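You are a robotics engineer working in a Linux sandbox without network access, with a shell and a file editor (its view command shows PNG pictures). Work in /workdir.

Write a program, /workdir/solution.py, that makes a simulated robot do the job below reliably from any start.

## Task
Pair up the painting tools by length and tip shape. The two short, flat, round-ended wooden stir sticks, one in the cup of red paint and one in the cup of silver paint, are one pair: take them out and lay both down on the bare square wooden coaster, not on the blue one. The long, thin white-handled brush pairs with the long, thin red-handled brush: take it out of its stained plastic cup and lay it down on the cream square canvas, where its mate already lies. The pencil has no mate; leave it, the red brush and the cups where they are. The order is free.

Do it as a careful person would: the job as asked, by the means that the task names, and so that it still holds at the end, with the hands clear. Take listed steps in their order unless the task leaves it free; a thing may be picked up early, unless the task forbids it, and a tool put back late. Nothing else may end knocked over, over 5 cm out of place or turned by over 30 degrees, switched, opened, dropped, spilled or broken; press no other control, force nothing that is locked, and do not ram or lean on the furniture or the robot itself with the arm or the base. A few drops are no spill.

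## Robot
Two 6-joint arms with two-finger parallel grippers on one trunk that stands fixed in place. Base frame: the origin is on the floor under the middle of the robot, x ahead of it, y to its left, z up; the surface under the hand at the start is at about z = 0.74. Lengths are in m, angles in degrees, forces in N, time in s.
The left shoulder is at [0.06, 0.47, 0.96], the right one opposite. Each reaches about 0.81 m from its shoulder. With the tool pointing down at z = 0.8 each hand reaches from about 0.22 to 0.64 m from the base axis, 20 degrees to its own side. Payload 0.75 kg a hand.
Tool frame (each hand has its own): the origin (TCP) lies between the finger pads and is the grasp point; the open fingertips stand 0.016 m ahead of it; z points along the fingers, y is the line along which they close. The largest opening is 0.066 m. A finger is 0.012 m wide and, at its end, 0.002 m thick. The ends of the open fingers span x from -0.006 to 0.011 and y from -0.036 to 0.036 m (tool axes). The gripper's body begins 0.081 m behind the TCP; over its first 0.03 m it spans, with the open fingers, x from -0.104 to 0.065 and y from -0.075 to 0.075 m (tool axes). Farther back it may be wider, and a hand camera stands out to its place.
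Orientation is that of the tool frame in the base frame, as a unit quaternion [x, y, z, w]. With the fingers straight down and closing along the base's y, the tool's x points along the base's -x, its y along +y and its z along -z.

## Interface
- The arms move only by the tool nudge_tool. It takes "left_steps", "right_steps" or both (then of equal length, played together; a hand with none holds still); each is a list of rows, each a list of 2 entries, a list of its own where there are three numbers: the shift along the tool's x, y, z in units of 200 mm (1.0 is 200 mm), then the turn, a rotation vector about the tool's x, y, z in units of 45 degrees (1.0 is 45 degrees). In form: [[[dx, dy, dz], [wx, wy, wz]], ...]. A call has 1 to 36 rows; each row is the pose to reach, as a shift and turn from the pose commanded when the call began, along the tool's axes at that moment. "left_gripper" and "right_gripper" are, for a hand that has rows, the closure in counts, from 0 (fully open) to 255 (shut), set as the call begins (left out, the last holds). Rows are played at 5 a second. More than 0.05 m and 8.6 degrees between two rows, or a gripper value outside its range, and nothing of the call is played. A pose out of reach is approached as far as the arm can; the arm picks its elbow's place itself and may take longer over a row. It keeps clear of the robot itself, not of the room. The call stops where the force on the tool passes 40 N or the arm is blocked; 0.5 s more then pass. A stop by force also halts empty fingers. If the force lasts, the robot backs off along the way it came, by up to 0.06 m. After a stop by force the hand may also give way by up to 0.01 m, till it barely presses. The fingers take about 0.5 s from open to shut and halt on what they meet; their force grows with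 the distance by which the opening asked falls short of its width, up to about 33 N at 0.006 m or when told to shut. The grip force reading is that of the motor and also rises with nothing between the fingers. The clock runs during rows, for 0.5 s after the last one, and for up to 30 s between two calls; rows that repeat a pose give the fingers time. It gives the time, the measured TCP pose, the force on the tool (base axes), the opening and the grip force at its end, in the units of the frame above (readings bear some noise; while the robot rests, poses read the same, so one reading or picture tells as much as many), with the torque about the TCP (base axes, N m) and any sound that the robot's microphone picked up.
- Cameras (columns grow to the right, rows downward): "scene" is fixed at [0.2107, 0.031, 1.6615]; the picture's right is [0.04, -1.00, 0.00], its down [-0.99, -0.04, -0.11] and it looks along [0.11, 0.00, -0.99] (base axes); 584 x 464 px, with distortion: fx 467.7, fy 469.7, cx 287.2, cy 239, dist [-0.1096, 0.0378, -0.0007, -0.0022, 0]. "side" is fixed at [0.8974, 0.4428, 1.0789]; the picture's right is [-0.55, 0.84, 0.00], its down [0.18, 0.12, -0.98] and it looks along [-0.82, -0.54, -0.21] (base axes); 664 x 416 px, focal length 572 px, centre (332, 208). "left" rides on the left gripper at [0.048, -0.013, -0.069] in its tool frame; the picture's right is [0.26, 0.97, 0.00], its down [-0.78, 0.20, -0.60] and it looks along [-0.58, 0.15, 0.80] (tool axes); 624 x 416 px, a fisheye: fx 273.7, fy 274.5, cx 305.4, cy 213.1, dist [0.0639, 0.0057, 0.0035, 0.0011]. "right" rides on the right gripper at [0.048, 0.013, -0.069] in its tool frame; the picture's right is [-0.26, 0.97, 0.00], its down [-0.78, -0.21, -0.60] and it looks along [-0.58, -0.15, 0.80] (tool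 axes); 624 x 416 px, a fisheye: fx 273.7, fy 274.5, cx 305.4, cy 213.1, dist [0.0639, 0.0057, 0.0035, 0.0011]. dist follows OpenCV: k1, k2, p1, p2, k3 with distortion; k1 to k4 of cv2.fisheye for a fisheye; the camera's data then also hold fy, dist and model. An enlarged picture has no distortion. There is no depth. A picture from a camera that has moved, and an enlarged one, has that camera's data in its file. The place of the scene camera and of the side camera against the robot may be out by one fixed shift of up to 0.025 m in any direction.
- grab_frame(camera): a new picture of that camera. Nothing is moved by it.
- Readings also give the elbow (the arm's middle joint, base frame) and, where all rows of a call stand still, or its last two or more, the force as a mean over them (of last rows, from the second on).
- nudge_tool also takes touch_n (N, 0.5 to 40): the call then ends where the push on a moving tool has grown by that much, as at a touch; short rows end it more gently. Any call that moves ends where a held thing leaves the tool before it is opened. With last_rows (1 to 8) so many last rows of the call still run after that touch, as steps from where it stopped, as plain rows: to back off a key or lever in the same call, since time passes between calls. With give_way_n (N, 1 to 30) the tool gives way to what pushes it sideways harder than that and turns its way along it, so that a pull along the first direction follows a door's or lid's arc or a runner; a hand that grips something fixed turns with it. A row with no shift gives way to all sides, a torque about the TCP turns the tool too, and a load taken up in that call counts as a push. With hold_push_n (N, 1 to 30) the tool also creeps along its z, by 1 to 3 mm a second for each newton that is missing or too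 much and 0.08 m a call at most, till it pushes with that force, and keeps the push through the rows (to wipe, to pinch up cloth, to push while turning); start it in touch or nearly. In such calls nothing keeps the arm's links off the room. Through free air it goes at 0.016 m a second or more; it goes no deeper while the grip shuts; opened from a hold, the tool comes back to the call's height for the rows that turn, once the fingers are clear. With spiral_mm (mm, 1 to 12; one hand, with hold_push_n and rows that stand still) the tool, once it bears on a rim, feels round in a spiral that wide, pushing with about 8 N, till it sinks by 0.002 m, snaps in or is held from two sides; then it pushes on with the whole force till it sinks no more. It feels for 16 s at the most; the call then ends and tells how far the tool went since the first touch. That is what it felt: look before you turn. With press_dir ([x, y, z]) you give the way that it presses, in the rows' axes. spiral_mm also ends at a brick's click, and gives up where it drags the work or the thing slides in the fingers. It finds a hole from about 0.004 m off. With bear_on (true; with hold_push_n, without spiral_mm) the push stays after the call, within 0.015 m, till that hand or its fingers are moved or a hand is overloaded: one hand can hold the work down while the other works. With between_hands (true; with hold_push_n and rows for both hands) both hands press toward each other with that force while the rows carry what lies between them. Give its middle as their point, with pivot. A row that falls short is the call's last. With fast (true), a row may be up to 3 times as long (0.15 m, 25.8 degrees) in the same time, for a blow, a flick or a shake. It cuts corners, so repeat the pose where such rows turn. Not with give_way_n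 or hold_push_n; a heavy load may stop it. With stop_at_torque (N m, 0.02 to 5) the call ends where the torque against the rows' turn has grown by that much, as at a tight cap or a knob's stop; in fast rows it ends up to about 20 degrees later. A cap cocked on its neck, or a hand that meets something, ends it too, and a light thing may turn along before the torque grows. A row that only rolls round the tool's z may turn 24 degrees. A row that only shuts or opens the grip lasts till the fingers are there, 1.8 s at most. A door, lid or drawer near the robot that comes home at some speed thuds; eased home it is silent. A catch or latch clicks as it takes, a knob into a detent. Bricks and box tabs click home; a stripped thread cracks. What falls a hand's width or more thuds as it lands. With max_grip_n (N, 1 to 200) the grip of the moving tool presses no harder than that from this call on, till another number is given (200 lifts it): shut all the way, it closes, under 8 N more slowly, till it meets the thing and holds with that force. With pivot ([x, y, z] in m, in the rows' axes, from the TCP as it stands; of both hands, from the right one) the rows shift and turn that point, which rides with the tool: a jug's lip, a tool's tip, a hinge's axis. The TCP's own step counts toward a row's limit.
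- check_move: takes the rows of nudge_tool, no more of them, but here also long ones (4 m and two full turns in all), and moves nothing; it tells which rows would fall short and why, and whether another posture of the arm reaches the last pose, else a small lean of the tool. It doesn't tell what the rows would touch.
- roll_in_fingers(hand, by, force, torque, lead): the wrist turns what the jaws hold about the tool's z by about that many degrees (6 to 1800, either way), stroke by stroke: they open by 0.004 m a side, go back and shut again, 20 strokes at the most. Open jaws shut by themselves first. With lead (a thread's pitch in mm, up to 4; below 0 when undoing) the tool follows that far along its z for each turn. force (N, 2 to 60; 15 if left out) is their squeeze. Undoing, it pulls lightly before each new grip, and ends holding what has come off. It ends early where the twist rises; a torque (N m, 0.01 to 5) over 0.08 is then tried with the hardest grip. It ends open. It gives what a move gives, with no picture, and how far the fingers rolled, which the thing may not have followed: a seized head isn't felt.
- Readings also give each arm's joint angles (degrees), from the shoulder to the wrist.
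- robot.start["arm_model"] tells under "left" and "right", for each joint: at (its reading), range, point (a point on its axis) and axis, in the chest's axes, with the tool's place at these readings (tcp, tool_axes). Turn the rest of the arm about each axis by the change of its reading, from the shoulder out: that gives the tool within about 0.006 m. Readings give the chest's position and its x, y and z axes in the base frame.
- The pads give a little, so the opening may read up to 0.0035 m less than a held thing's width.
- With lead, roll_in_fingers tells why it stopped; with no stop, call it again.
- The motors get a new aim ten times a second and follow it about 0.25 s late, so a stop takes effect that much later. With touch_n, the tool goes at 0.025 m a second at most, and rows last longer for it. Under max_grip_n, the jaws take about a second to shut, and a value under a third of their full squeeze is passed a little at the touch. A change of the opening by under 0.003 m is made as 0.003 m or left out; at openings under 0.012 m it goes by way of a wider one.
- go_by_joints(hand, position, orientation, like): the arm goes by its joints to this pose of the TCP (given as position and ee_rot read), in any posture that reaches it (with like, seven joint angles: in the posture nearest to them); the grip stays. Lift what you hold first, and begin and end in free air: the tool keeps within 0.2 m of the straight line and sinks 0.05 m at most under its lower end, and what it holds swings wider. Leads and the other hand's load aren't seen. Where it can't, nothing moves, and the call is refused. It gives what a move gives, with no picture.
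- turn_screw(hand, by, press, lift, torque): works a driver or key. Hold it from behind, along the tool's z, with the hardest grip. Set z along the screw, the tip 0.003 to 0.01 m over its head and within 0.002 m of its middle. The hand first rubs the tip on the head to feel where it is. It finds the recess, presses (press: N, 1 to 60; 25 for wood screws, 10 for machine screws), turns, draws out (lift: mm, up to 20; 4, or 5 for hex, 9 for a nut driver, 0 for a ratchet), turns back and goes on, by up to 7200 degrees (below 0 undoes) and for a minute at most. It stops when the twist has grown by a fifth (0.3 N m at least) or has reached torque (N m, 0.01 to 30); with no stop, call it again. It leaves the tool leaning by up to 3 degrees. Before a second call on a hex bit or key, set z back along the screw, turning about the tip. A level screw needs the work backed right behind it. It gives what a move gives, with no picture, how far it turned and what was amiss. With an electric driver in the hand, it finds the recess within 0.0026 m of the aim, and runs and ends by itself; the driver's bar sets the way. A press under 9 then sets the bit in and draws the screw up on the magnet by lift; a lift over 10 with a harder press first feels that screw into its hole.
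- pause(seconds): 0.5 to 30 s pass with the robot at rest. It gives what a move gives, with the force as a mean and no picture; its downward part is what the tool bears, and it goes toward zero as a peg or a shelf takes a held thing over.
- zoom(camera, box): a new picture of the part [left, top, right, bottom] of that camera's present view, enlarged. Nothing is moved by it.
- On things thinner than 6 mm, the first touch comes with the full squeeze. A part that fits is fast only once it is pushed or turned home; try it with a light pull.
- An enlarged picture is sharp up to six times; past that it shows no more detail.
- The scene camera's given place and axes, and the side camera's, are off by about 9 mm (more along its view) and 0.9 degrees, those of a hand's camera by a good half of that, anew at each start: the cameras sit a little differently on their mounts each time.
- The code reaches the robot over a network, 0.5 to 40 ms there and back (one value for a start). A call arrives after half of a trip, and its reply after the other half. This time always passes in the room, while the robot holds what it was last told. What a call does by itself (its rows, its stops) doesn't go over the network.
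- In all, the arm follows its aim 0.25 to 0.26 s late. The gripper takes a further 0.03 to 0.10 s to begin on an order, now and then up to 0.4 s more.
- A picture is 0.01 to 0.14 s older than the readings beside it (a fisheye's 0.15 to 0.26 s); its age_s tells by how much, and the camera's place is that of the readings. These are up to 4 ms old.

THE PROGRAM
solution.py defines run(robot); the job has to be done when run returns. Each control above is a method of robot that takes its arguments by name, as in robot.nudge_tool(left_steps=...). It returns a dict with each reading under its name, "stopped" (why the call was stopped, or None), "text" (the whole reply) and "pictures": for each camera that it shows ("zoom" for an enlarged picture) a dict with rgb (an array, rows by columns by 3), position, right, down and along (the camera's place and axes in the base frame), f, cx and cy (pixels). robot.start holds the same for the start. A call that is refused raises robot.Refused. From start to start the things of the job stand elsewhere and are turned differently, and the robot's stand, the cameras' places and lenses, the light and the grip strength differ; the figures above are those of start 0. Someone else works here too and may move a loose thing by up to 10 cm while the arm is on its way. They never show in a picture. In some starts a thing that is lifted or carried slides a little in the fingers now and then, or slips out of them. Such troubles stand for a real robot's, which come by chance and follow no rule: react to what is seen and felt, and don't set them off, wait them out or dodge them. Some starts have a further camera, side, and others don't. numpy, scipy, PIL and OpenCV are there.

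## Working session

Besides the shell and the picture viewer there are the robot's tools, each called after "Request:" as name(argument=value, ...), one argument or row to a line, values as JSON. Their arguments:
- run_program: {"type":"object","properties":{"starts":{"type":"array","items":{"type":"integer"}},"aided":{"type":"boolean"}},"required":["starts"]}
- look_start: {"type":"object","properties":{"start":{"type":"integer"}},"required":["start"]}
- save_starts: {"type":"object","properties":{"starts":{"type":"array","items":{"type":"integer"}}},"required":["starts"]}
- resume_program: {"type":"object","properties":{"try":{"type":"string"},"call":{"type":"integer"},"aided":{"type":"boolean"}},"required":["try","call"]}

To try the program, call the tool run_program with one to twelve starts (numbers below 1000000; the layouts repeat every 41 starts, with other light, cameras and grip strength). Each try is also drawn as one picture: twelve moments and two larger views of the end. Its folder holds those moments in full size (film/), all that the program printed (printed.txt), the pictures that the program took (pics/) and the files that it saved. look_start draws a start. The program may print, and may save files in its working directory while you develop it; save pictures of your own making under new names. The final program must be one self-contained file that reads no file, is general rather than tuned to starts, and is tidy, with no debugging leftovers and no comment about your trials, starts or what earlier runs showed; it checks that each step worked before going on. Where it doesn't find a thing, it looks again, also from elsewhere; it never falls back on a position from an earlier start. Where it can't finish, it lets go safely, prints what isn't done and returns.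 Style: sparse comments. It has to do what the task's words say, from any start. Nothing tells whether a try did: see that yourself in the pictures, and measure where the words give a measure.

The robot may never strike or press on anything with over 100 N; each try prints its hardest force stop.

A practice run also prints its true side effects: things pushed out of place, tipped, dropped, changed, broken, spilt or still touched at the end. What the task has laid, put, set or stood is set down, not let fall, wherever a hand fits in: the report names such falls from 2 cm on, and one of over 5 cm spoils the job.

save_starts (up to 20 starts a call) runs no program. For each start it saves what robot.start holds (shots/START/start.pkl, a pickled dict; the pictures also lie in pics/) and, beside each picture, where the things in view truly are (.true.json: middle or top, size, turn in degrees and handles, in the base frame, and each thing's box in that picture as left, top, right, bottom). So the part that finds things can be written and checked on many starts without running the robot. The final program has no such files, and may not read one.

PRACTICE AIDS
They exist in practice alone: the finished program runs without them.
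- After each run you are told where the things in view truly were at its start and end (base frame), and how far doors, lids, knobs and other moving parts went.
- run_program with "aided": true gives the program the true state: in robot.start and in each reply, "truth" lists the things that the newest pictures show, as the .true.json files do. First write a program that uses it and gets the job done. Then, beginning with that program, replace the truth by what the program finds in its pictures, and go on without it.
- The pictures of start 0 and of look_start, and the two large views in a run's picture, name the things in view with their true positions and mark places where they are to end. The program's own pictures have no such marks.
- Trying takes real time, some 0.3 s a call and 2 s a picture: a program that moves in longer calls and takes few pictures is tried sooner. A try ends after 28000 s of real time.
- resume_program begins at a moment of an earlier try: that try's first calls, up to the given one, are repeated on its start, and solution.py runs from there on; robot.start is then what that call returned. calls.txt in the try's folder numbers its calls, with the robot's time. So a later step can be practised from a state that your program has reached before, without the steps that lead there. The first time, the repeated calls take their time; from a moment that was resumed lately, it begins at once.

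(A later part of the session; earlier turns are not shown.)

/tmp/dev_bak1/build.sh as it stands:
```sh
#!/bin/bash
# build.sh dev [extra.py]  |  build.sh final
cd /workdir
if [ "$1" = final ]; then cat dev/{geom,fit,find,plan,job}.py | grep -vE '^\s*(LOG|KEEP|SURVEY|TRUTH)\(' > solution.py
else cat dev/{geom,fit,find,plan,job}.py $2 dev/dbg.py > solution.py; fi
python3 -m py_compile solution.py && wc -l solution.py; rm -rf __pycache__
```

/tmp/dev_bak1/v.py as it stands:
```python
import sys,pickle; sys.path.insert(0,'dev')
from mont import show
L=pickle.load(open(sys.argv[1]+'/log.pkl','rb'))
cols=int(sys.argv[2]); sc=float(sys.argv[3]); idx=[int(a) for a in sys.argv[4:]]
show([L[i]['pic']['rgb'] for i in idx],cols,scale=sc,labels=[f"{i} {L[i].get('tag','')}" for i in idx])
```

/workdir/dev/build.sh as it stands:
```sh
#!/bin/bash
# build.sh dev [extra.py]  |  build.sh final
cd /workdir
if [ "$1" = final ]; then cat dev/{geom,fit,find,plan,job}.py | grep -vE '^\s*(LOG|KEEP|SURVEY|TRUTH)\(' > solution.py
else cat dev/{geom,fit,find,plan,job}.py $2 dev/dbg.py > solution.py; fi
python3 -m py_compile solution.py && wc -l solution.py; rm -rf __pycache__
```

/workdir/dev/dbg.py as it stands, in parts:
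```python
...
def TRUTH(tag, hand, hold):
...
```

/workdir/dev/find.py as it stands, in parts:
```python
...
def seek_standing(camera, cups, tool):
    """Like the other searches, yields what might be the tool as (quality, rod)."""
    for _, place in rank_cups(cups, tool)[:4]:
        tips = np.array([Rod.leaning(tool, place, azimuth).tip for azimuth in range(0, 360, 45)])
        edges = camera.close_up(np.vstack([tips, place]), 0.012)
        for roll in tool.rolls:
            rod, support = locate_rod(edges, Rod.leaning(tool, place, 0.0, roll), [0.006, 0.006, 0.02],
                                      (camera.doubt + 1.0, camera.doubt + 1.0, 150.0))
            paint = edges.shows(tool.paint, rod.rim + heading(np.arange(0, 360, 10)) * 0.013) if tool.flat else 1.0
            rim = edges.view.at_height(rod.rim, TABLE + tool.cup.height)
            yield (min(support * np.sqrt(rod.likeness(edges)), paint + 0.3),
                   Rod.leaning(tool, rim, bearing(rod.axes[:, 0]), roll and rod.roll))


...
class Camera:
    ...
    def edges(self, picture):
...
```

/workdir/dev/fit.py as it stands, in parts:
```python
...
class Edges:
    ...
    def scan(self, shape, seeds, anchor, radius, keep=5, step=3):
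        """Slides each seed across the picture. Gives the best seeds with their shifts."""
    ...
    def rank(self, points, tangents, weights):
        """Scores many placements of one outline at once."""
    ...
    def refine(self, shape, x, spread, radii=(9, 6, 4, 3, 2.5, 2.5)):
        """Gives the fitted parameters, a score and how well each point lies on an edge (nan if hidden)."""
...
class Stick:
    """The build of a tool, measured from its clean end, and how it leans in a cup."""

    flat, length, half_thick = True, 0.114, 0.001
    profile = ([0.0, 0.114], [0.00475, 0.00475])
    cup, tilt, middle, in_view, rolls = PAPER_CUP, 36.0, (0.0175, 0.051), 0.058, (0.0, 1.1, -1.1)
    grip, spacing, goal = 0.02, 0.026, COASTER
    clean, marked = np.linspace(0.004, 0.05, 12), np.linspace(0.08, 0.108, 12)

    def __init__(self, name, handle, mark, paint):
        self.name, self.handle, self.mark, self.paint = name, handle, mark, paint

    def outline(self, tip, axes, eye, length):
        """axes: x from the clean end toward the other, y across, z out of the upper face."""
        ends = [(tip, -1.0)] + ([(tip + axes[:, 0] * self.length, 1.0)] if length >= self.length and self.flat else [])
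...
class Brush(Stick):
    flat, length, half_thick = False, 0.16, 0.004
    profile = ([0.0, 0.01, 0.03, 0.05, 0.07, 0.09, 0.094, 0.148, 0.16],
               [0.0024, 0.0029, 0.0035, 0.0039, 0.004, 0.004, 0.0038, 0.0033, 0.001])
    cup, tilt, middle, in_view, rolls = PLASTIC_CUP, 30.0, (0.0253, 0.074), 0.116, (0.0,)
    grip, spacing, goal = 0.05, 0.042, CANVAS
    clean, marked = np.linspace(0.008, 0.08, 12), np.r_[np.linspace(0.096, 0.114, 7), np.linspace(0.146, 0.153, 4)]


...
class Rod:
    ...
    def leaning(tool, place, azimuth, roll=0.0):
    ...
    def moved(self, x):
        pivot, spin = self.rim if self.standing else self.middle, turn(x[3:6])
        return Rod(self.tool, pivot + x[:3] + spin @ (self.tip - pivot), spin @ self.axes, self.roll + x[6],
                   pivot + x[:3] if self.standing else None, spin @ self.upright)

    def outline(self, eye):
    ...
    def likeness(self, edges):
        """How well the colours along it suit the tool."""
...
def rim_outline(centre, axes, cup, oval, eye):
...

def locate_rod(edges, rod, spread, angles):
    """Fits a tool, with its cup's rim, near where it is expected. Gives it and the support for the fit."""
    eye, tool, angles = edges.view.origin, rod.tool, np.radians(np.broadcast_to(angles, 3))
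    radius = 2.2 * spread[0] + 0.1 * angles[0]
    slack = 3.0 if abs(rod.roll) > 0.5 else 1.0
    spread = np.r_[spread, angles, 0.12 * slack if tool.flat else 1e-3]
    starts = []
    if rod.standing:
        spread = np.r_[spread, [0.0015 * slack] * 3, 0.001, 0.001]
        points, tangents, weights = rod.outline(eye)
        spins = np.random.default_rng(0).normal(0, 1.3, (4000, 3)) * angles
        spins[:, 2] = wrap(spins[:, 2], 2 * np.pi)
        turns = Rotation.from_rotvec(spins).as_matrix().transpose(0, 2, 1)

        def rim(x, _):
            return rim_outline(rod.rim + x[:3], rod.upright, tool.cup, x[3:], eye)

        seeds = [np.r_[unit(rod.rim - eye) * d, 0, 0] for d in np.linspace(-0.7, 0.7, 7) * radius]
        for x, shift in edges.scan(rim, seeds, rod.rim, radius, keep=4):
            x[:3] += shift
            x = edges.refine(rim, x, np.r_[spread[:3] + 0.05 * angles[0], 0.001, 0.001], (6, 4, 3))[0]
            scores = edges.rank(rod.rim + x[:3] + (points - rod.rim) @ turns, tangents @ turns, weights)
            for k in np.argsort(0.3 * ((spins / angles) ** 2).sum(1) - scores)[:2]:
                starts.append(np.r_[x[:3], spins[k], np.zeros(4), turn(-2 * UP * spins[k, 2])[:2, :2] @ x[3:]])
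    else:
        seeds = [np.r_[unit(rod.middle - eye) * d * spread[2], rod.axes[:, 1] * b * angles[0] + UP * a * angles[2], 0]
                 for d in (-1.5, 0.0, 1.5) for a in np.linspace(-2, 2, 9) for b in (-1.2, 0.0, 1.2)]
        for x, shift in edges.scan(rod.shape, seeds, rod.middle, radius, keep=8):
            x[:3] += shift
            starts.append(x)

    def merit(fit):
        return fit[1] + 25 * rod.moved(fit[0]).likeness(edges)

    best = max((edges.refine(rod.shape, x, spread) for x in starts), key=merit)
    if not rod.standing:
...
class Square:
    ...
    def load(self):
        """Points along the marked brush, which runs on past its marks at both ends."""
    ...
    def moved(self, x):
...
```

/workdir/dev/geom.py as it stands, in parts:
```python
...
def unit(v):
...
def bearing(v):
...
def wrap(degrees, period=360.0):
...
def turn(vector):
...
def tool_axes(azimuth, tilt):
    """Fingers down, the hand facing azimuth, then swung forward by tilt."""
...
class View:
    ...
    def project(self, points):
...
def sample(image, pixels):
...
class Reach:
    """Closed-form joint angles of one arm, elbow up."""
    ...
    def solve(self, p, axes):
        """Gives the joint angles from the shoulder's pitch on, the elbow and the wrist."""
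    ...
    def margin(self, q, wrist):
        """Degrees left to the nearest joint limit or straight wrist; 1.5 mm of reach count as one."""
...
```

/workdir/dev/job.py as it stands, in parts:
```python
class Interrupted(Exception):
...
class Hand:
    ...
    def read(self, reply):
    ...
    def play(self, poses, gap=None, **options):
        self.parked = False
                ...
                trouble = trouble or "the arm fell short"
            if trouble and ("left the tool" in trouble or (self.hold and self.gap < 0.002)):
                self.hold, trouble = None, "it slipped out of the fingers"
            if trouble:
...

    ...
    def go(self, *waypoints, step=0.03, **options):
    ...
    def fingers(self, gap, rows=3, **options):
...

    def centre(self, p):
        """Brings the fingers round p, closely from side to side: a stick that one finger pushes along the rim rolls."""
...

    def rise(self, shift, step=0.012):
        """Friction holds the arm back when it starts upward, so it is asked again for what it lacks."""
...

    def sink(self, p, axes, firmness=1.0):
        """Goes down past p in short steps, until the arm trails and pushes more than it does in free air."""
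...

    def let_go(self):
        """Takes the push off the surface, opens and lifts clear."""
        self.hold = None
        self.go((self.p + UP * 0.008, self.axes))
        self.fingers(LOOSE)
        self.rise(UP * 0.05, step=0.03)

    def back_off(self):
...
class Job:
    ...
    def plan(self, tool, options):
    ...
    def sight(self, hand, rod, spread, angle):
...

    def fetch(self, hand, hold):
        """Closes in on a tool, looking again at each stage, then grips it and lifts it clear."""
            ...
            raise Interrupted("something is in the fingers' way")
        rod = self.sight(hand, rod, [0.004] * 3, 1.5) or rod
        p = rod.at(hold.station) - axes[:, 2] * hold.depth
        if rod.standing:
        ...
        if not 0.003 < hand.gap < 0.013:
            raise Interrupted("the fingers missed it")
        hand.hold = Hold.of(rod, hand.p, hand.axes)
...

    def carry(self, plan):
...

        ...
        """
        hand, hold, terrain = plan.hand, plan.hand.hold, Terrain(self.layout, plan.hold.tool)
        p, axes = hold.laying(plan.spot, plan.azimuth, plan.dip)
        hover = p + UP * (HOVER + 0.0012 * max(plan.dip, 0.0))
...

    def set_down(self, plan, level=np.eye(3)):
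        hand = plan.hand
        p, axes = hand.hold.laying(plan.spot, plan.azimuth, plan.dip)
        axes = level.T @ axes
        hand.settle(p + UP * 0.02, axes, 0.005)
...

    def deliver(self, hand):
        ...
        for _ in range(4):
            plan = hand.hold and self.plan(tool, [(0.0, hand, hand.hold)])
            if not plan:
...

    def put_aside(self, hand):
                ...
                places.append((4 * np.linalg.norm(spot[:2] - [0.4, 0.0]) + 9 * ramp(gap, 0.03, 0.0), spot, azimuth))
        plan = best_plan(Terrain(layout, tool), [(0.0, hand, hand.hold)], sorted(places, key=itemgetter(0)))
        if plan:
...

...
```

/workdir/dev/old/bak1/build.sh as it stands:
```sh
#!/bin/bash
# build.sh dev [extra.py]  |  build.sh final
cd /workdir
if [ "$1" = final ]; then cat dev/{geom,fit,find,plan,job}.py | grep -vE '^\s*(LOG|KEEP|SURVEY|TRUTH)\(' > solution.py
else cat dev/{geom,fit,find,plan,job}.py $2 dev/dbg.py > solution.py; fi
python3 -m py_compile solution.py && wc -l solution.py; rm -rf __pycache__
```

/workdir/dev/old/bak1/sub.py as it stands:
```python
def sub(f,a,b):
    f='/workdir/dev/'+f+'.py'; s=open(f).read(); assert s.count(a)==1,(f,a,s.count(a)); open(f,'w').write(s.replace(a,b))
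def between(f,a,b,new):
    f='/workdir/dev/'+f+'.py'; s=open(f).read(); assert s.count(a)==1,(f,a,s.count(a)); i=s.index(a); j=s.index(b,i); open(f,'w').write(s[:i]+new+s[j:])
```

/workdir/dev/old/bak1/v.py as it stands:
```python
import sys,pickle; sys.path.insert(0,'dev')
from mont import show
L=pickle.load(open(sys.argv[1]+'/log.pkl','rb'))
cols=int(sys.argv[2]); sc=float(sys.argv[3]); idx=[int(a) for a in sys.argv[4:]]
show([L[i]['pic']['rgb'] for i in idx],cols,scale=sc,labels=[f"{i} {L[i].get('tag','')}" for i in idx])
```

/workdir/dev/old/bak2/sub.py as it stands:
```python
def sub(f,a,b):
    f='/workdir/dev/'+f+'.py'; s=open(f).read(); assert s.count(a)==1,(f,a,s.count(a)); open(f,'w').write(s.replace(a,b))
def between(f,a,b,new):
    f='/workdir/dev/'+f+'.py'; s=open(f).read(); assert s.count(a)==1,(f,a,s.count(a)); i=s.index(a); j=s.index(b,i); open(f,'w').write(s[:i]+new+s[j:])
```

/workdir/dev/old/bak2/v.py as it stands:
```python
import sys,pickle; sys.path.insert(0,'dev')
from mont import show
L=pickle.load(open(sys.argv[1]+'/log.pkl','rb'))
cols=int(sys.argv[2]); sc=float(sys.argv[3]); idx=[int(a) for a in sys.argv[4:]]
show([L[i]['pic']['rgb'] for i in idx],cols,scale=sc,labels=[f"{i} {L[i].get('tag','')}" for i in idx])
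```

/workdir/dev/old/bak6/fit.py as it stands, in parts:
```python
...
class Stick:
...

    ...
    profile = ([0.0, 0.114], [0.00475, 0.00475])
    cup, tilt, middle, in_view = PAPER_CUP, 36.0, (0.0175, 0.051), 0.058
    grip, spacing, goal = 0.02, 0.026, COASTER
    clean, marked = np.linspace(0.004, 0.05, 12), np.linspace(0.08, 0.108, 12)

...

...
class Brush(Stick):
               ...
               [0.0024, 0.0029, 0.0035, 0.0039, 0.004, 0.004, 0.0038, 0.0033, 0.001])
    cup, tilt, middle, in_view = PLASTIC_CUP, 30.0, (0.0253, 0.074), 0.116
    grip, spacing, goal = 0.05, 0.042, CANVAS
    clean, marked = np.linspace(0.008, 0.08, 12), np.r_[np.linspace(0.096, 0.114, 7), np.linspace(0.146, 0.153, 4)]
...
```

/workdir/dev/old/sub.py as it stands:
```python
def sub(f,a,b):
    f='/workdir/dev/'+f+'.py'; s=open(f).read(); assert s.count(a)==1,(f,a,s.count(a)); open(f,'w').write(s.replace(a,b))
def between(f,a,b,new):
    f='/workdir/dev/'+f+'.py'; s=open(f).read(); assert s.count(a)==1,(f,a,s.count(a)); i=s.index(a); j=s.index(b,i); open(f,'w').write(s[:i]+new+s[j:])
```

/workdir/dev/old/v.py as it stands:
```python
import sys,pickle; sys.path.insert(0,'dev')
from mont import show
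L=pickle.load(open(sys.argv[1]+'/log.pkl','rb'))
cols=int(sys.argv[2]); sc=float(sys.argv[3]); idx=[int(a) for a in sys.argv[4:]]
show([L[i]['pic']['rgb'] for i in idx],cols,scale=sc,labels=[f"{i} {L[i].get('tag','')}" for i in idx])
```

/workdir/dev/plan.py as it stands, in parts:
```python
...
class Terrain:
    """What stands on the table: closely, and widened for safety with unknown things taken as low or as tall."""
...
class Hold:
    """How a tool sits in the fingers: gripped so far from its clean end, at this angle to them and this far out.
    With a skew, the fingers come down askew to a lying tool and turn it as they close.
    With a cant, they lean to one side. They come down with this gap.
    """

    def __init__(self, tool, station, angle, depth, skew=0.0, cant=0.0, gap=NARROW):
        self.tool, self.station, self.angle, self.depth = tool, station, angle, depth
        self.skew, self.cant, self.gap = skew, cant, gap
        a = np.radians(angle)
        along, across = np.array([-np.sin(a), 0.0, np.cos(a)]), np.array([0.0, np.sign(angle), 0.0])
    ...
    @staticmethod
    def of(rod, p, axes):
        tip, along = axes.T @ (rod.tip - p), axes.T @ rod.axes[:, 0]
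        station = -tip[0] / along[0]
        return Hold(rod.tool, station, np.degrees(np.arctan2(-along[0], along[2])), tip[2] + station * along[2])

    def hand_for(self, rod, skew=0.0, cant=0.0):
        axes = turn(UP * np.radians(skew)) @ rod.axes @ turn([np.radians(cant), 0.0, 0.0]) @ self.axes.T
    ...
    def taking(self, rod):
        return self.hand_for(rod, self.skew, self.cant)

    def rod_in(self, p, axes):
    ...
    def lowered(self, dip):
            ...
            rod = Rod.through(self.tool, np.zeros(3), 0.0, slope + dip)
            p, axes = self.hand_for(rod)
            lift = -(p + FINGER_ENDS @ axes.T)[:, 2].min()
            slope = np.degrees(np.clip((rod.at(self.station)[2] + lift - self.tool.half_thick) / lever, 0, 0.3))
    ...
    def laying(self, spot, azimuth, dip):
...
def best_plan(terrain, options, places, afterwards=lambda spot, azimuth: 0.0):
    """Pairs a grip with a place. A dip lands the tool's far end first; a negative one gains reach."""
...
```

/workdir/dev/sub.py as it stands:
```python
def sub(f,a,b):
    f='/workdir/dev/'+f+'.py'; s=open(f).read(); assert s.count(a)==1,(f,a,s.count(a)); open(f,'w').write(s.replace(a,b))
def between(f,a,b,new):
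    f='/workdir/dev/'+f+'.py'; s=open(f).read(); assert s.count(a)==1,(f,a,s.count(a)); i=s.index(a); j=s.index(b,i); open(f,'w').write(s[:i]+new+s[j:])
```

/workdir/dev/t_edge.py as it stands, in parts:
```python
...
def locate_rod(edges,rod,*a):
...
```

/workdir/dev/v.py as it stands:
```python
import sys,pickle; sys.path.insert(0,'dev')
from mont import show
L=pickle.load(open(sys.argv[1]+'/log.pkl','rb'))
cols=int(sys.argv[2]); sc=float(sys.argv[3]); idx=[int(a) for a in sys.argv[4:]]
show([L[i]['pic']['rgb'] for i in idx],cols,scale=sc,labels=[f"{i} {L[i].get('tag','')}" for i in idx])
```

View /workdir/dev/m1.png

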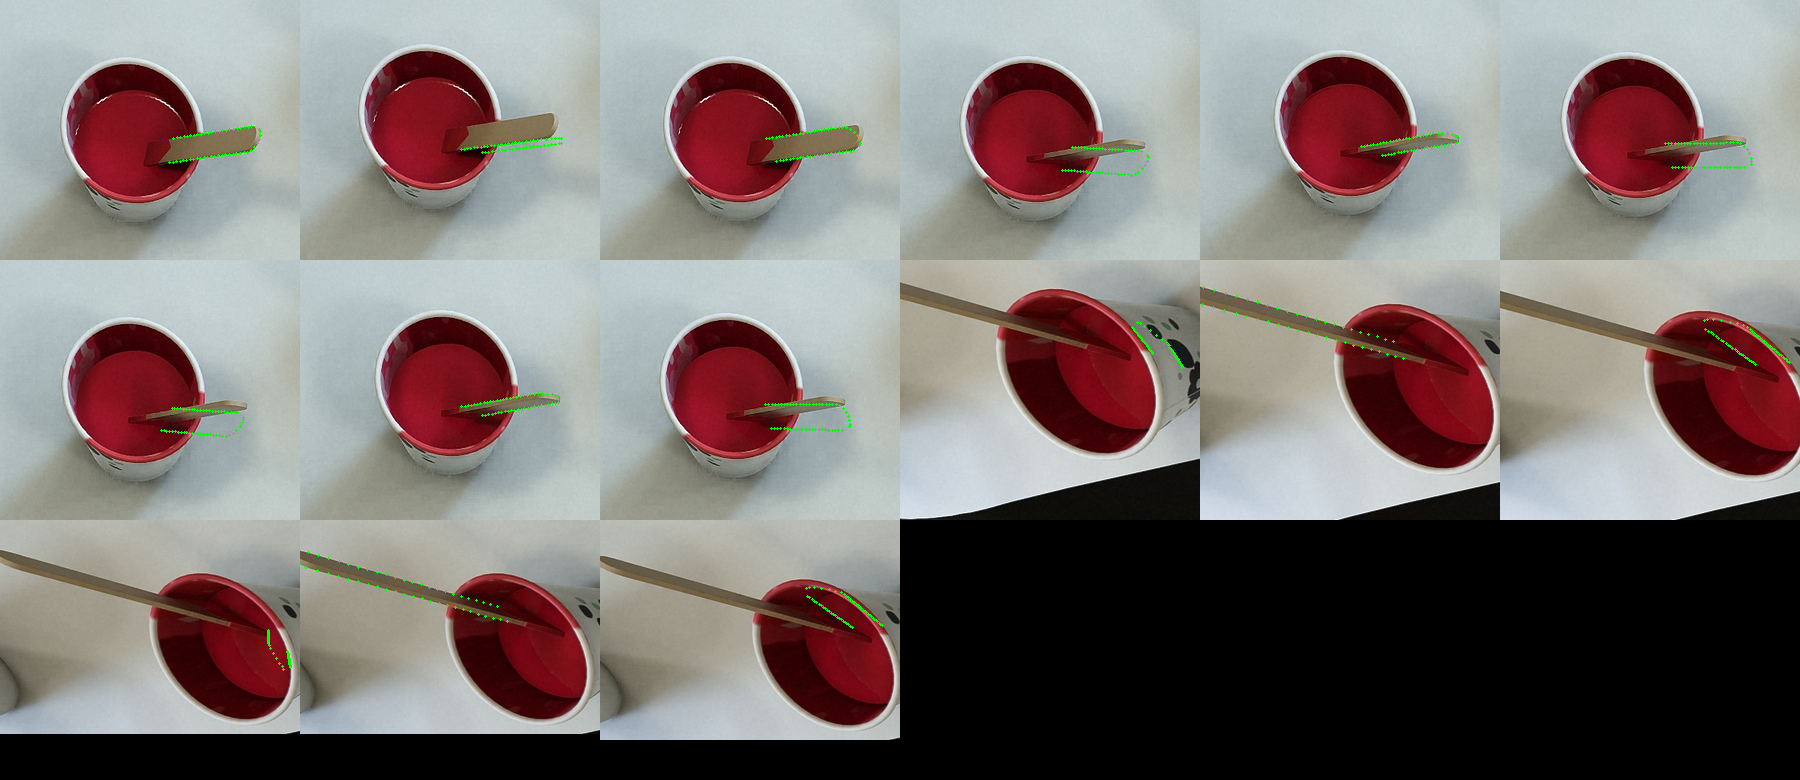

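```bash
cd /workdir; python3 - <<'E'
exec(open('dev/sub.py').read())
between('fit','''def locate_rod(edges, rod, spread, angles):''','''    else:
        seeds = [np.r_[unit(rod.middle - eye)''','''def locate_rod(edges, rod, spread, angles):
    """Fits a tool, with its cup's rim, near where it is expected. Gives it and the support for the fit.

    A stick that has rolled in its cup is upset: it may show any roll, and sits less exactly on the rim.
    """
    eye, tool, angles = edges.view.origin, rod.tool, np.radians(np.broadcast_to(angles, 3))
    radius, upset = 2.2 * spread[0] + 0.1 * angles[0], abs(rod.roll) > 0.5
    spread = np.r_[spread, angles, 1.0 if upset else 0.12 if tool.flat else 1e-3]
    starts = []
    if rod.standing:
        spread = np.r_[spread, [0.0045 if upset else 0.0015] * 3, 0.001, 0.001]
        spins = np.random.default_rng(0).normal(0, 1.3, (4000, 3)) * angles
        spins[:, 2] = wrap(spins[:, 2], 2 * np.pi)
        turns = Rotation.from_rotvec(spins).as_matrix().transpose(0, 2, 1)

        def rim(x, _):
            return rim_outline(rod.rim + x[:3], rod.upright, tool.cup, x[3:], eye)

        seeds = [np.r_[unit(rod.rim - eye) * d, 0, 0] for d in np.linspace(-0.7, 0.7, 7) * radius]
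        for x, shift in edges.scan(rim, seeds, rod.rim, radius, keep=4):
            x[:3] += shift
            x = edges.refine(rim, x, np.r_[spread[:3] + 0.05 * angles[0], 0.001, 0.001], (6, 4, 3))[0]
            for roll in (0.0, 1.0, -1.0) if upset else (0.0,):
                points, tangents, weights = rod.moved(np.r_[np.zeros(6), roll]).outline(eye)
                scores = edges.rank(rod.rim + x[:3] + (points - rod.rim) @ turns, tangents @ turns, weights)
                for k in np.argsort(0.3 * ((spins / angles) ** 2).sum(1) - scores)[:2]:
                    oval = turn(-2 * UP * spins[k, 2])[:2, :2] @ x[3:]
                    starts.append(np.r_[x[:3], spins[k], roll, np.zeros(3), oval])
''')
sub('fit','''        return Rod(self.tool, pivot + x[:3] + spin @ (self.tip - pivot), spin @ self.axes, self.roll + x[6],
                   pivot + x[:3] if self.standing else None, spin @ self.upright)''','''        return Rod(self.tool, pivot + x[:3] + spin @ (self.tip - pivot), spin @ self.axes,
                   wrap(self.roll + x[6], np.pi), pivot + x[:3] if self.standing else None, spin @ self.upright)''')
sub('fit','''    cup, tilt, middle, in_view, rolls = PAPER_CUP, 36.0, (0.0175, 0.051), 0.058, (0.0, 1.1, -1.1)
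''','''    cup, tilt, middle, in_view = PAPER_CUP, 36.0, (0.0175, 0.051), 0.058
''')
sub('fit','''    cup, tilt, middle, in_view, rolls = PLASTIC_CUP, 30.0, (0.0253, 0.074), 0.116, (0.0,)
''','''    cup, tilt, middle, in_view = PLASTIC_CUP, 30.0, (0.0253, 0.074), 0.116
''')
sub('find','''        for roll in tool.rolls:
''','''        for roll, trust in ((0.0, 1.0), (np.pi / 2, 0.85)) if tool.flat else ((0.0, 1.0),):
''')
sub('find','''            yield (min(support * np.sqrt(rod.likeness(edges)), paint + 0.3),
                   Rod.leaning(tool, rim, bearing(rod.axes[:, 0]), roll and rod.roll))
''','''            yield (trust * min(support * np.sqrt(rod.likeness(edges)), paint + 0.3),
                   Rod.leaning(tool, rim, bearing(rod.axes[:, 0]), roll))
''')
# plan
sub('plan','''    With a cant, they lean to one side. They come down with this gap.
''','''    With a cant, they lean to one side. They come down with this gap.
    A stick that has rolled into being held by its faces is laid with a cant, so that it topples flat.
''')
sub('plan','''skew=0.0, cant=0.0, gap=NARROW):
        self.tool, self.station, self.angle, self.depth = tool, station, angle, depth
        self.skew, self.cant, self.gap = skew, cant, gap
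''','''skew=0.0, cant=0.0, gap=NARROW, by_faces=False):
        self.tool, self.station, self.angle, self.depth = tool, station, angle, depth
        self.skew, self.cant, self.gap, self.by_faces = skew, cant, gap, by_faces
''')
sub('plan','''    def of(rod, p, axes):
        tip, along = axes.T @ (rod.tip - p), axes.T @ rod.axes[:, 0]
        station = -tip[0] / along[0]
        return Hold(rod.tool, station, np.degrees(np.arctan2(-along[0], along[2])), tip[2] + station * along[2])
''','''    def of(rod, p, axes, by_faces):
        tip, along = axes.T @ (rod.tip - p), axes.T @ rod.axes[:, 0]
        station, angle = -tip[0] / along[0], np.degrees(np.arctan2(-along[0], along[2]))
        return Hold(rod.tool, station, angle, tip[2] + station * along[2], by_faces=by_faces)
''')
sub('plan','''        return self.hand_for(rod, self.skew, self.cant)
''','''        return self.hand_for(rod, self.skew, self.cant + np.clip(np.degrees(rod.roll), -4.0, 4.0))
''')
sub('plan','''            p, axes = self.hand_for(rod)
            lift''','''            p, axes = self.hand_for(rod, cant=20.0 * self.by_faces)
            lift''')
# job
sub('job','''            if trouble and ("left the tool" in trouble or (self.hold and self.gap < 0.002)):
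''','''            if trouble and ("left the tool" in trouble or (self.hold and not self.hold.by_faces and self.gap < 0.002)):
''')
between('job','''    def centre(self, p):''','''    def rise(''','''    def beside(self, p):
        """How far the fingers are from being round p, with 0 where that is near enough."""
        error = self.axes.T @ (p - self.p)
        LOG('  centre', error * 1e3)
        return self.axes @ (error * (np.abs(error) > (0.006, 0.0012, 0.005)) * (0.7, 1.0, 0.7))

''')
sub('job','''    def fetch(self, hand, hold):''','''    def centre(self, hand, hold, rod):
        """Brings the fingers closely round a standing tool: a stick that one finger pushes along the rim rolls."""
        for _ in range(4):
            hand.fingers(0.042, rows=4)
            rod = self.sight(hand, rod, [0.004] * 3, 1.5) or rod
            p = hold.taking(rod)[0]
            if not hand.beside(p).any():
                break
            for _ in range(4):
                hand.go((hand.aim[0] + hand.beside(p), hand.aim[1]))
                if not hand.beside(p).any():
                    break
        return rod

    def fetch(self, hand, hold):''')
between('job','''        rod = self.sight(hand, rod, [0.004] * 3, 1.5) or rod
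        p = rod.at(hold.station) - axes[:, 2] * hold.depth''','''        LOG('gripped\'''','''        if rod.standing:
            rod = self.centre(hand, hold, rod)
        else:
            rod = self.sight(hand, rod, [0.004] * 3, 1.5) or rod
            hand.sink(hold.taking(rod)[0], axes, 1.3)
        TRUTH('open', hand, hold)
        self.handled.add(tool)
        hand.fingers(0.0, rows=7, max_grip_n=15 if rod.standing else 22)
        TRUTH('closed', hand, hold)
        by_faces = hand.gap <= 0.003 and tool.flat and rod.standing and hand.camera.sees_wood(rod.at(tool.clean))
        if not (by_faces or 0.003 < hand.gap < 0.013):
            raise Interrupted("the fingers missed it")
        hand.hold = Hold.of(rod, hand.p, hand.axes, by_faces)
''')
sub('job','''((0.46, 0.1, 12), (0.3, 0.22, -10), (0.42, 0.03, -6), (0.46, 0.28, 8))''','''((0.46, 0.1, 12), (0.3, 0.22, -10), (0.42, 0.03, -6), (0.3, 0.05, -18), (0.46, 0.28, 8))''')
sub('find','''    def calibrate(self):''','''    def sees_wood(self, points):
        frame = self.frame()
        nearby = cv2.dilate(tan(frame.image), np.ones((21, 21), np.uint8))
        return bool(sample(nearby, frame.view.project(points)).max() > 0.6)

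    def calibrate(self):''')
E
python3 dev/t_edge.py; python3 - <<'E'
import sys,pickle
import numpy as np
LOG=lambda *a: None
exec(''.join(open(f'/workdir/dev/{f}.py').read() for f in ('geom','fit','find','plan','job')))
s=pickle.load(open('/workdir/shots/0/start.pkl','rb'))
for name,side in (('left',1),('right',-1)):
    r=Reach(s['arm_model'][name],np.array(s['chest position']))
    for x,y,t in ((0.46, 0.1, 12), (0.3, 0.22, -10), (0.42, 0.03, -6), (0.3, 0.05, -18), (0.46, 0.28, 8)):
        q,e,w=r.solve(np.array([x,y*side,0.99]),tool_axes(-15*side,t)); print(name,x,y,t,q.round(0),round(r.margin(q,w),1))
E
```

```text
082_zoom [0.3   0.    0.795]
  rod red stir stick [  4.685  -1.994 -12.876] [ 0.145 -0.455 38.944 -2.9  ] 0.939 0.773 like 1.0
   q 0.94 0.0 39
  rod red stir stick [  5.118  -0.788 -12.863] [ 0.195  0.133 38.393 21.83 ] 0.872 0.779 like 1.0
   q 0.74 1.57 39
104_zoom [0.299 0.    0.795]
  rod red stir stick [  4.827  -0.711 -11.827] [ 0.501 -0.164 26.198 -2.295] 0.46 0.8 like 0.0
   q 0.0 0.0 27
  rod red stir stick [  4.479   1.313 -11.289] [  0.075   0.544  37.596 -52.338] 0.742 0.822 like 0.992
   q 0.63 1.57 38
114_zoom [0.299 0.    0.795]
  rod red stir stick [ 5.057 -0.092 -9.945] [ 0.082  1.092 23.876 -1.425] 0.494 0.788 like 0.0
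   q 0.0 0.0 24
  rod red stir stick [ 7.538  4.397 -7.879] [ -0.219   1.94   30.087 -46.   ] 0.728 0.797 like 0.991
   q 0.62 1.57 31
172_zoom [0.326 0.002 0.795]
  rod red stir stick [ 9.413  8.661 -7.853] [ -2.199   0.665 -54.231  -7.507] 0.908 0.236 like 0.0
   q 0.0 0.0 -57
  rod red stir stick [ 3.817 -0.671 -7.821] [  1.449  -2.291  37.661 -59.547] 0.939 0.677 like 0.831
   q 0.73 1.57 38
173_zoom [0.326 0.002 0.795]
  rod red stir stick [ 2.52  -2.839 -5.102] [  1.327   0.397 -81.561  -3.752] 0.818 0.713 like 0.0
   q 0.0 0.0 -81
  rod red stir stick [ 1.88   0.628 -4.647] [  2.11   -5.26   41.499 -56.012] 0.936 0.823 like 0.862
   q 0.74 1.57 42
left 0.46 0.1 12 [ 32.  58.   6.  80. -30.] 31.4
left 0.3 0.22 -10 [  5.  98.  -5.  86. -28.] 40.2
left 0.42 0.03 -6 [ 57.  11.  -4. 116. -36.] -16.9
left 0.3 0.05 -18 [ 37.  49. -12. 107. -43.] 19.1
left 0.46 0.28 8 [ 12.  88.   2.  72. -12.] 54.1
right 0.46 0.1 12 [32. 58. -6. 80. 30.] 31.5
right 0.3 0.22 -10 [ 5. 98.  5. 86. 28.] 40.2
right 0.42 0.03 -6 [ 57.  11.   4. 116.  36.] -16.8
right 0.3 0.05 -18 [ 37.  49.  12. 107.  43.] 19.1
right 0.46 0.28 8 [12. 88. -2. 72. 11.] 54.1
```

```bash
cd /workdir; python3 - <<'E'
exec(open('dev/sub.py').read())
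sub('fit','''(0.0, 1.0, -1.0) if upset else (0.0,):''','''np.arange(-4, 4) * np.pi / 8 if upset else (0.0,):''')
sub('fit','''- scores)[:2]:
                    oval''','''- scores)[:1 if upset else 2]:
                    oval''')
E
time python3 dev/t_edge.py
```

```text
082_zoom [0.3   0.    0.795]
  rod red stir stick [  4.685  -1.994 -12.876] [ 0.145 -0.455 38.944 -2.9  ] 0.939 0.773 like 1.0
   q 0.94 0.0 39
  rod red stir stick [  4.601  -2.117 -12.713] [  0.147  -0.292  38.746 -93.55 ] 0.941 0.772 like 1.0
   q 0.8 1.57 39
104_zoom [0.299 0.    0.795]
  rod red stir stick [  4.827  -0.711 -11.827] [ 0.501 -0.164 26.198 -2.295] 0.46 0.8 like 0.0
   q 0.0 0.0 27
  rod red stir stick [  5.128   5.421 -11.256] [ -0.198   1.822  37.828 -20.803] 0.991 0.801 like 0.859
   q 0.78 1.57 38
114_zoom [0.299 0.    0.795]
  rod red stir stick [ 5.057 -0.092 -9.945] [ 0.082  1.092 23.876 -1.425] 0.494 0.788 like 0.0
   q 0.0 0.0 24
  rod red stir stick [  5.237   5.596 -11.325] [ -0.206   1.879  37.752 -20.937] 0.989 0.809 like 0.841
   q 0.77 1.57 38
172_zoom [0.326 0.002 0.795]
  rod red stir stick [ 9.413  8.661 -7.853] [ -2.199   0.665 -54.231  -7.507] 0.908 0.236 like 0.0
   q 0.0 0.0 -57
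  rod red stir stick [ 2.347  0.912 -4.372] [  0.564  -2.445  38.678 -21.237] 0.995 0.765 like 0.833
   q 0.77 1.57 38
173_zoom [0.326 0.002 0.795]
  rod red stir stick [ 2.52  -2.839 -5.102] [  1.327   0.397 -81.561  -3.752] 0.818 0.713 like 0.0
   q 0.0 0.0 -81
  rod red stir stick [ 2.53  -1.041 -5.127] [  1.667  -1.461  36.179 -24.027] 0.992 0.718 like 0.833
   q 0.77 1.57 38
real	0m13.743s
user	0m12.059s
sys	0m1.388s
```

```bash
cd /workdir; dev/build.sh dev
```

```text
1756 solution.py
```

Request:
resume_program(
  try="036_start82",
  call=83,
)

```text
start 82: the program ran to its end; ended at 191 s after 36 calls; force stops 0; side effects: none; picture: runs/040_start82/film.png
truly, at the start (base frame, m): red stir stick middle [0.296, -0.011, 0.791], turned -45.0 degrees; square coaster middle [0.452, -0.058, 0.743], turned -103.0 degrees; silver stir stick middle [0.333, -0.177, 0.791], turned 11.0 degrees; art brush middle [0.504, 0.108, 0.814], turned 110.0 degrees; stretched canvas middle [0.31, 0.2, 0.758], turned -90.0 degrees; craft brush middle [0.348, 0.2, 0.78], turned -90.0 degrees; gold paint flip lid middle [0.532, 0.296, 0.836], turned to -0.0 degrees (shut 0.0, open 150.0); gold paint cap middle [0.532, 0.296, 0.824], turned -1.0 degrees; silver paint cup middle [0.33, -0.16, 0.768], turned -90.0 degrees; stained cup middle [0.48, 0.1, 0.771], turned -90.0 degrees; pearl paint flip lid middle [0.557, 0.352, 0.836], turned to -0.0 degrees (shut 0.0, open 150.0); gold paint bottle middle [0.532, 0.296, 0.784], turned -1.0 degrees; red paint cup middle [0.31, 0.0, 0.768], turned -30.0 degrees; pearl paint cap middle [0.557, 0.352, 0.824], turned -5.0 degrees; pencil middle [0.3, -0.25, 0.744], turned -90.0 degrees; pearl paint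 bottle middle [0.557, 0.352, 0.784], turned -5.0 degrees
truly, at the end (base frame, m): red stir stick middle [0.471, -0.048, 0.751], turned -50.0 degrees; square coaster middle [0.441, -0.054, 0.743], turned -103.0 degrees; silver stir stick middle [0.433, -0.06, 0.747], turned -148.0 degrees; art brush middle [0.298, 0.16, 0.78], turned 80.0 degrees; stretched canvas middle [0.31, 0.201, 0.758], turned -90.0 degrees; black paint flip lid middle [0.455, -0.785, 0.836], turned to -0.0 degrees (shut 0.0, open 150.0); black paint cap middle [0.455, -0.785, 0.824], turned -115.0 degrees; kitchen scale tare button middle [0.458, -0.49, 0.759], slid to -0.0 (shut 0.0, open 0.002); white paint flip lid middle [0.501, -0.75, 0.836], turned to -0.0 degrees (shut 0.0, open 150.0); white paint cap middle [0.501, -0.75, 0.824], turned -101.0 degrees; blue paint flip lid middle [0.547, -0.715, 0.836], turned to -0.0 degrees (shut 0.0, open 150.0); blue paint cap middle [0.547, -0.715, 0.824], turned -87.0 degrees; black paint bottle middle [0.455, -0.785, 0.784], turned -115.0 degrees; round blank middle [0.505, -0.605, 0.743], turned -90.0 degrees; white paint bottle middle [0.501, -0.75, 0.784], turned -101.0 degrees; blue paint bottle middle [0.547, -0.715, 0.784], turned -87.0 degrees
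truly, parts that move: gold paint flip lid turns from 0 (shut) to 150 (open) degrees: -0 at the start, -0 to -0 on the way, -0 at the end; pearl paint flip lid turns from 0 (shut) to 150 (open) degrees: -0 at the start, -0 to -0 on the way, -0 at the end; black paint flip lid turns from 0 (shut) to 150 (open) degrees: -0 at the start, -0 to -0 on the way, -0 at the end; kitchen scale tare button slides from 0 (shut) to 2 (open) mm: -0 at the start, -0 to -0 on the way, -0 at the end; white paint flip lid turns from 0 (shut) to 150 (open) degrees: -0 at the start, -0 to -0 on the way, -0 at the end; blue paint flip lid turns from 0 (shut) to 150 (open) degrees: -0 at the start, -0 to -0 on the way, -0 at the end
```

```bash
cd /workdir; d=$(ls -d runs/* | tail -1); python3 dev/sm.py ${d#runs/} v; grep -A70 'PLAN red' $d/log.txt | grep -v square | cut -c1-170 | head -60
```

```text
040_start82 surv 2 frames 2 
   red l 66/20/0.0/0.0/0.028 c0.69 g0.7/25/0 rf17 dn-0
PLAN red stir stick 38 left 66 0.02 0.0/0.0/0.028 [ 0.455 -0.055  0.746] 292.8127 0.0 0.6938
  move left 19 [0.309 0.012 0.892] [ 1.181  6.052 -5.493] 1.6487 0.066 [3.4, -3.2, 5.6] None 149.1
  pic 4 call 8 grab_frame {'camera': 'left'}
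  mount [ 1.735 -6.694 -3.092] 0.7973
  pic 5 call 9 zoom {'camera': 'left', 'box': [150, 1, 444, 295]}
  rod red stir stick [11.582 -7.708 -8.991] [ -1.852  -0.897  -1.705 -21.627] 0.9971 0.7376 like 0.8316
register [11.582 -7.708 -8.991] [11.582 -7.708  0.   ]
  move left 5 [ 0.3   -0.008  0.85 ] [ 1.524  7.795 -8.055] 1.6858 0.066 [-5.5, 8.1, 3.1] None 152.7
  pic 6 call 11 zoom {'camera': 'left', 'box': [190, 85, 397, 292]}
  rod red stir stick [-3.461  0.827  0.185] [-0.072 -0.097 -0.168 -0.468] 0.987 0.6684 like 0.8144
  move left 4 [ 0.279 -0.021  0.817] [ 2.508  7.872 -6.478] 1.3697 0.066 [4.5, -3.7, 4.5] None 156.3
  move left 4 [ 0.278 -0.02   0.814] [  1.408   8.372 -10.278] 1.4291 0.0421 [3.6, -4.6, 3.2] None 158.6
  pic 7 call 14 zoom {'camera': 'left', 'box': [186, 138, 400, 352]}
  rod red stir stick [-1.488  0.226  3.732] [-0.362  0.13  -0.078 -0.106] 0.9861 0.516 like 0.7959
  centre [ 4.136  0.624 -4.713]
  move left 7 [ 0.277 -0.02   0.813] [  0.808   8.572 -11.078] 1.5263 0.0007 [-6.3, 9.5, 2.6] None 164.3
  pic 8 call 16 grab_frame {'camera': 'left'}
gripped 0.0007 0.0246 65.7456 0.0003
  move left 8 [ 0.258 -0.029  0.863] [ -1.766  10.462 -34.742] 3.6573 0.0007 [-1.7, 2.6, -8.4] None 166.5
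  move left 3 [ 0.258 -0.032  0.887] [ -1.766   8.162 -35.205] 3.6573 0.0007 [-1.0, 2.9, -8.6] None 167.6
PLAN lay red stir stick [ 0.475 -0.063  0.746] 282.8127 0.0 3.0051
carry heights [103 103 101  99  96  88  74  55  43  39  39  38  38  23  15   3   0   0   0   0   0   0   0   0   0]
  move left 2 [ 0.258 -0.032  0.902] [ -1.666   8.162 -35.069] 3.6573 0.0007 [0.1, 2.7, -9.6] None 168.6
  move left 27 [ 0.465 -0.025  0.788] [ -2.913   7.207 -10.921] 1.7956 0.0007 [-17.9, 23.9, 4.0] None 174.6
  pic 9 call 21 grab_frame {'camera': 'left'}
refound [-11.564 -12.922   4.275] -0.8848
register [-11.564 -12.922   4.275] [  0.018 -20.63    0.   ]
  move left 3 [ 0.46  -0.045  0.791] [-0.114  7.153 -8.217] 1.664 0.0007 [-3.9, 6.4, 4.9] None 176.5
  move left 7 [ 0.46  -0.045  0.769] [ 2.985  6.7   -2.996] 1.2892 0.0007 [-11.5, 19.0, 7.1] None 178.4
  move left 2 [ 0.46  -0.045  0.768] [2.985 6.6   0.704] 1.2726 0.0007 [-13.2, 20.8, 11.5] None 179.3
down [ 3.099 -0.553 -0.296] [ 0.464 -0.076  0.75 ] 281.9279
  move left 2 [ 0.46  -0.044  0.768] [ 0.   1.6 -8.1] 0.9819 0.0007 [7.0, -12.2, 3.9] None 180.3
  move left 3 [ 0.463 -0.043  0.771] [ 2.4  2.7 -5.2] 1.0658 0.0161 [14.8, -22.6, 5.1] None 181.6
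  move left 3 [ 0.456 -0.034  0.789] [ -3.7  11.  -37.5] 3.2153 0.0168 [11.2, -15.5, -7.8] None 182.7
  move left 3 [ 0.456 -0.033  0.816] [ -4.   12.2 -42.3] 3.903 0.0168 [-0.4, 2.1, -7.8] None 183.8
  move left 22 [0.27  0.581 1.05 ] [0.2 0.8 0. ] 0.6682 0.0653 [-8.4, -6.1, -9.8] None 188.8
  pic 10 call 30 grab_frame {'camera': 'scene'}
  cups [(0.82, [0.32, -0.182], [0.0, 1.0, 0.0]), (0.78, [0.295, -0.018], [0.0, 0.0, 1.0]), (0.6, [0.473, 0.078], [0.5, 0.2, 0.0]), (0.46, [0.67, -0.43], [0.0, 0.1, 0.0]),
  guess wooden coaster 1.1934 [ 0.43  -0.073  0.746]
  pic 11 call 31 zoom {'camera': 'scene', 'box': [215, 136, 312, 234]}
  guess wooden coaster 0.9203 [ 0.723 -0.153  0.746]
  guess canvas 1.2041 [0.302 0.177 0.776]
  pic 12 call 32 zoom {'camera': 'scene', 'box': [83, 205, 270, 392]}
  guess canvas 0.9901 [ 0.28  -0.022  0.776]
  lying? white brush [(1.3, [0.289, 0.137], 170), (1.01, [0.283, 0.074], 180), (0.97, [0.186, 0.194], 275)]
  rod white brush [ 0.176 -0.02  -0.629] [ 0.028  0.161 -0.616  0.   ] 0.8643  like 0.9486
    ends [0.95 0.95]
  candidate white brush False [0.289 0.137 0.78 ] 169 0 0.8418
  lying? silver stir stick [(1.09, [0.425, -0.08], 300), (0.71, [0.381, -0.052], 80), (0.7, [0.458, -0.043], 110)]
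  rod silver stir stick [-0.441  0.404 -0.422] [-0.974 -0.38   1.658 -1.86 ] 0.9358  like 0.8819
    ends [0.86 0.96]
  candidate silver stir stick False [ 0.424 -0.08   0.747] -58 0 0.8788
  lying? red stir stick [(1.17, [0.462, -0.07], 280), (0.63, [0.425, -0.08], 300), (0.55, [0.381, -0.053], 80)]
  rod red stir stick [0.162 0.282 0.819] [ -1.96    1.295   0.005 -19.075] 0.8402  like 1.0
    ends [0.88 0.6 ]
  candidate red stir stick False [ 0.463 -0.07   0.747] -79 0 0.8402
SEEN wooden coaster [ 0.432 -0.074  0.746] 76  False
SEEN canvas [0.309 0.178 0.776] 0  False
SEEN white brush [0.289 0.137 0.78 ] 169 False True
SEEN silver stir stick [ 0.424 -0.08   0.747] -58 False True
```

```bash
cd /workdir; python3 dev/v.py runs/040_start82 3 0.9 8 9 11; sed -n 98,112p runs/040_start82/calls.txt; head -3 runs/040_start82/calls.txt
```

```text
98 152.7 s zoom
99 156.3 s nudge_tool
100 158.6 s nudge_tool
101 158.6 s zoom
102 164.3 s nudge_tool
103 164.3 s grab_frame
104 166.5 s nudge_tool
105 167.6 s nudge_tool
106 168.6 s nudge_tool
107 174.6 s nudge_tool
108 174.6 s grab_frame
109 176.5 s nudge_tool
110 178.4 s nudge_tool
111 179.3 s nudge_tool
112 180.3 s nudge_tool
1 3.6 s nudge_tool
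2 6.7 s nudge_tool
3 6.7 s grab_frame
```

View /workdir/dev/m1.png

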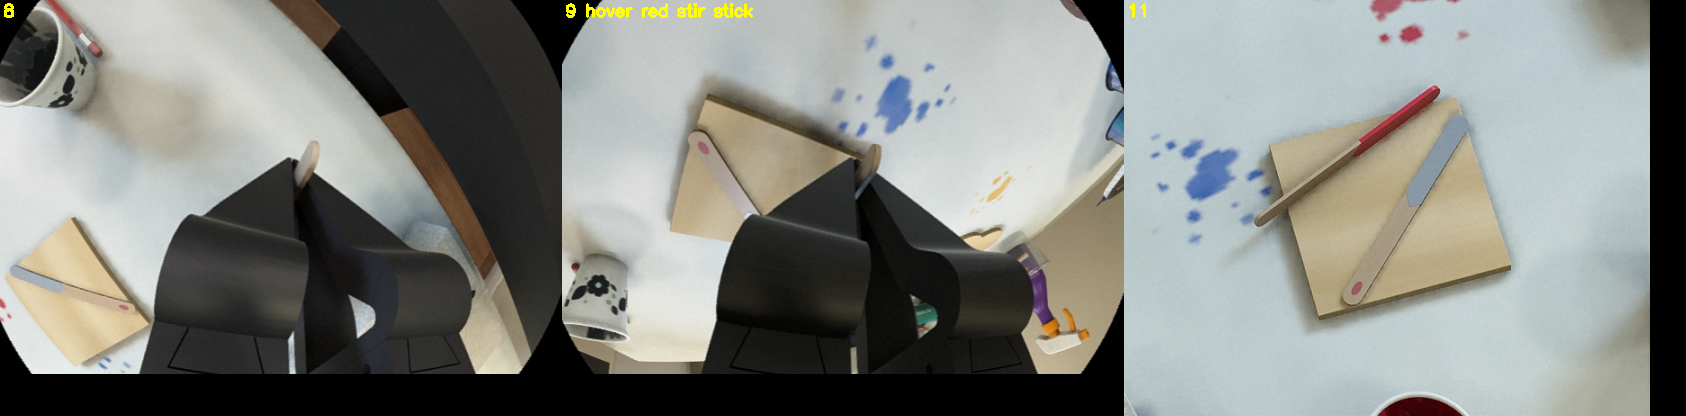

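```bash
cd /workdir; python3 - <<'E'
exec(open('dev/sub.py').read())
sub('plan','''    A stick that has rolled into being held by its faces is laid with a cant, so that it topples flat.
''','''    A stick that has rolled into being held by its faces is laid with the cant, so that it topples flat.
''')
sub('plan','''            p, axes = self.hand_for(rod, cant=20.0 * self.by_faces)
''','''            p, axes = self.hand_for(rod, cant=self.cant * self.by_faces)
''')
sub('plan','''    def hand_for(self, rod''','''    def ways_down(self):
        if not self.by_faces:
            return [self]
        return [Hold(self.tool, self.station, self.angle, self.depth, cant=cant, by_faces=True) for cant in (36, -36)]

    def hand_for(self, rod''')
sub('job','''self.plan(tool, [(0.0, hand, hand.hold)])''','''self.plan(tool, hand.options())''')
sub('job','''best_plan(Terrain(layout, tool), [(0.0, hand, hand.hold)], sorted''','''best_plan(Terrain(layout, tool), hand.options(), sorted''')
sub('job','''    def let_go(self):
        """Takes the push off the surface, opens and lifts clear."""
        self.hold = None
        self.go((self.p + UP * 0.008, self.axes))
        self.fingers(LOOSE)
        self.rise(UP * 0.05, step=0.03)
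''','''    def options(self):
        return [(0.0, self, hold) for hold in self.hold.ways_down()]

    def let_go(self):
        """Takes the push off the surface, opens and lifts clear."""
        away, self.hold = -self.axes[:, 2] if self.hold.by_faces else UP, None
        self.go((self.p + UP * 0.008, self.axes))
        self.fingers(LOOSE)
        self.rise(away * 0.05, step=0.03)
''')
sub('job','''        hand, hold, terrain = plan.hand, plan.hand.hold, Terrain(self.layout, plan.hold.tool)
''','''        hand, hold, terrain = plan.hand, plan.hold, Terrain(self.layout, plan.hold.tool)
''')
sub('job','''        p, axes = hand.hold.laying(plan.spot, plan.azimuth, plan.dip)
        axes = level.T''','''        p, axes = plan.hold.laying(plan.spot, plan.azimuth, plan.dip)
        axes = level.T''')
E
grep -n 'let_go\|abandon' dev/job.py; dev/build.sh dev
```

```text
102:    def let_go(self):
358:        hand.let_go()
399:    def abandon(self, hand):
405:        hand.let_go()
409:        for step in [partial(self.fetch, hold=hold)] + [self.deliver] * 3 + [self.put_aside] * 3 + [self.abandon]:
448:                    self.abandon(hand)
1764 solution.py
```

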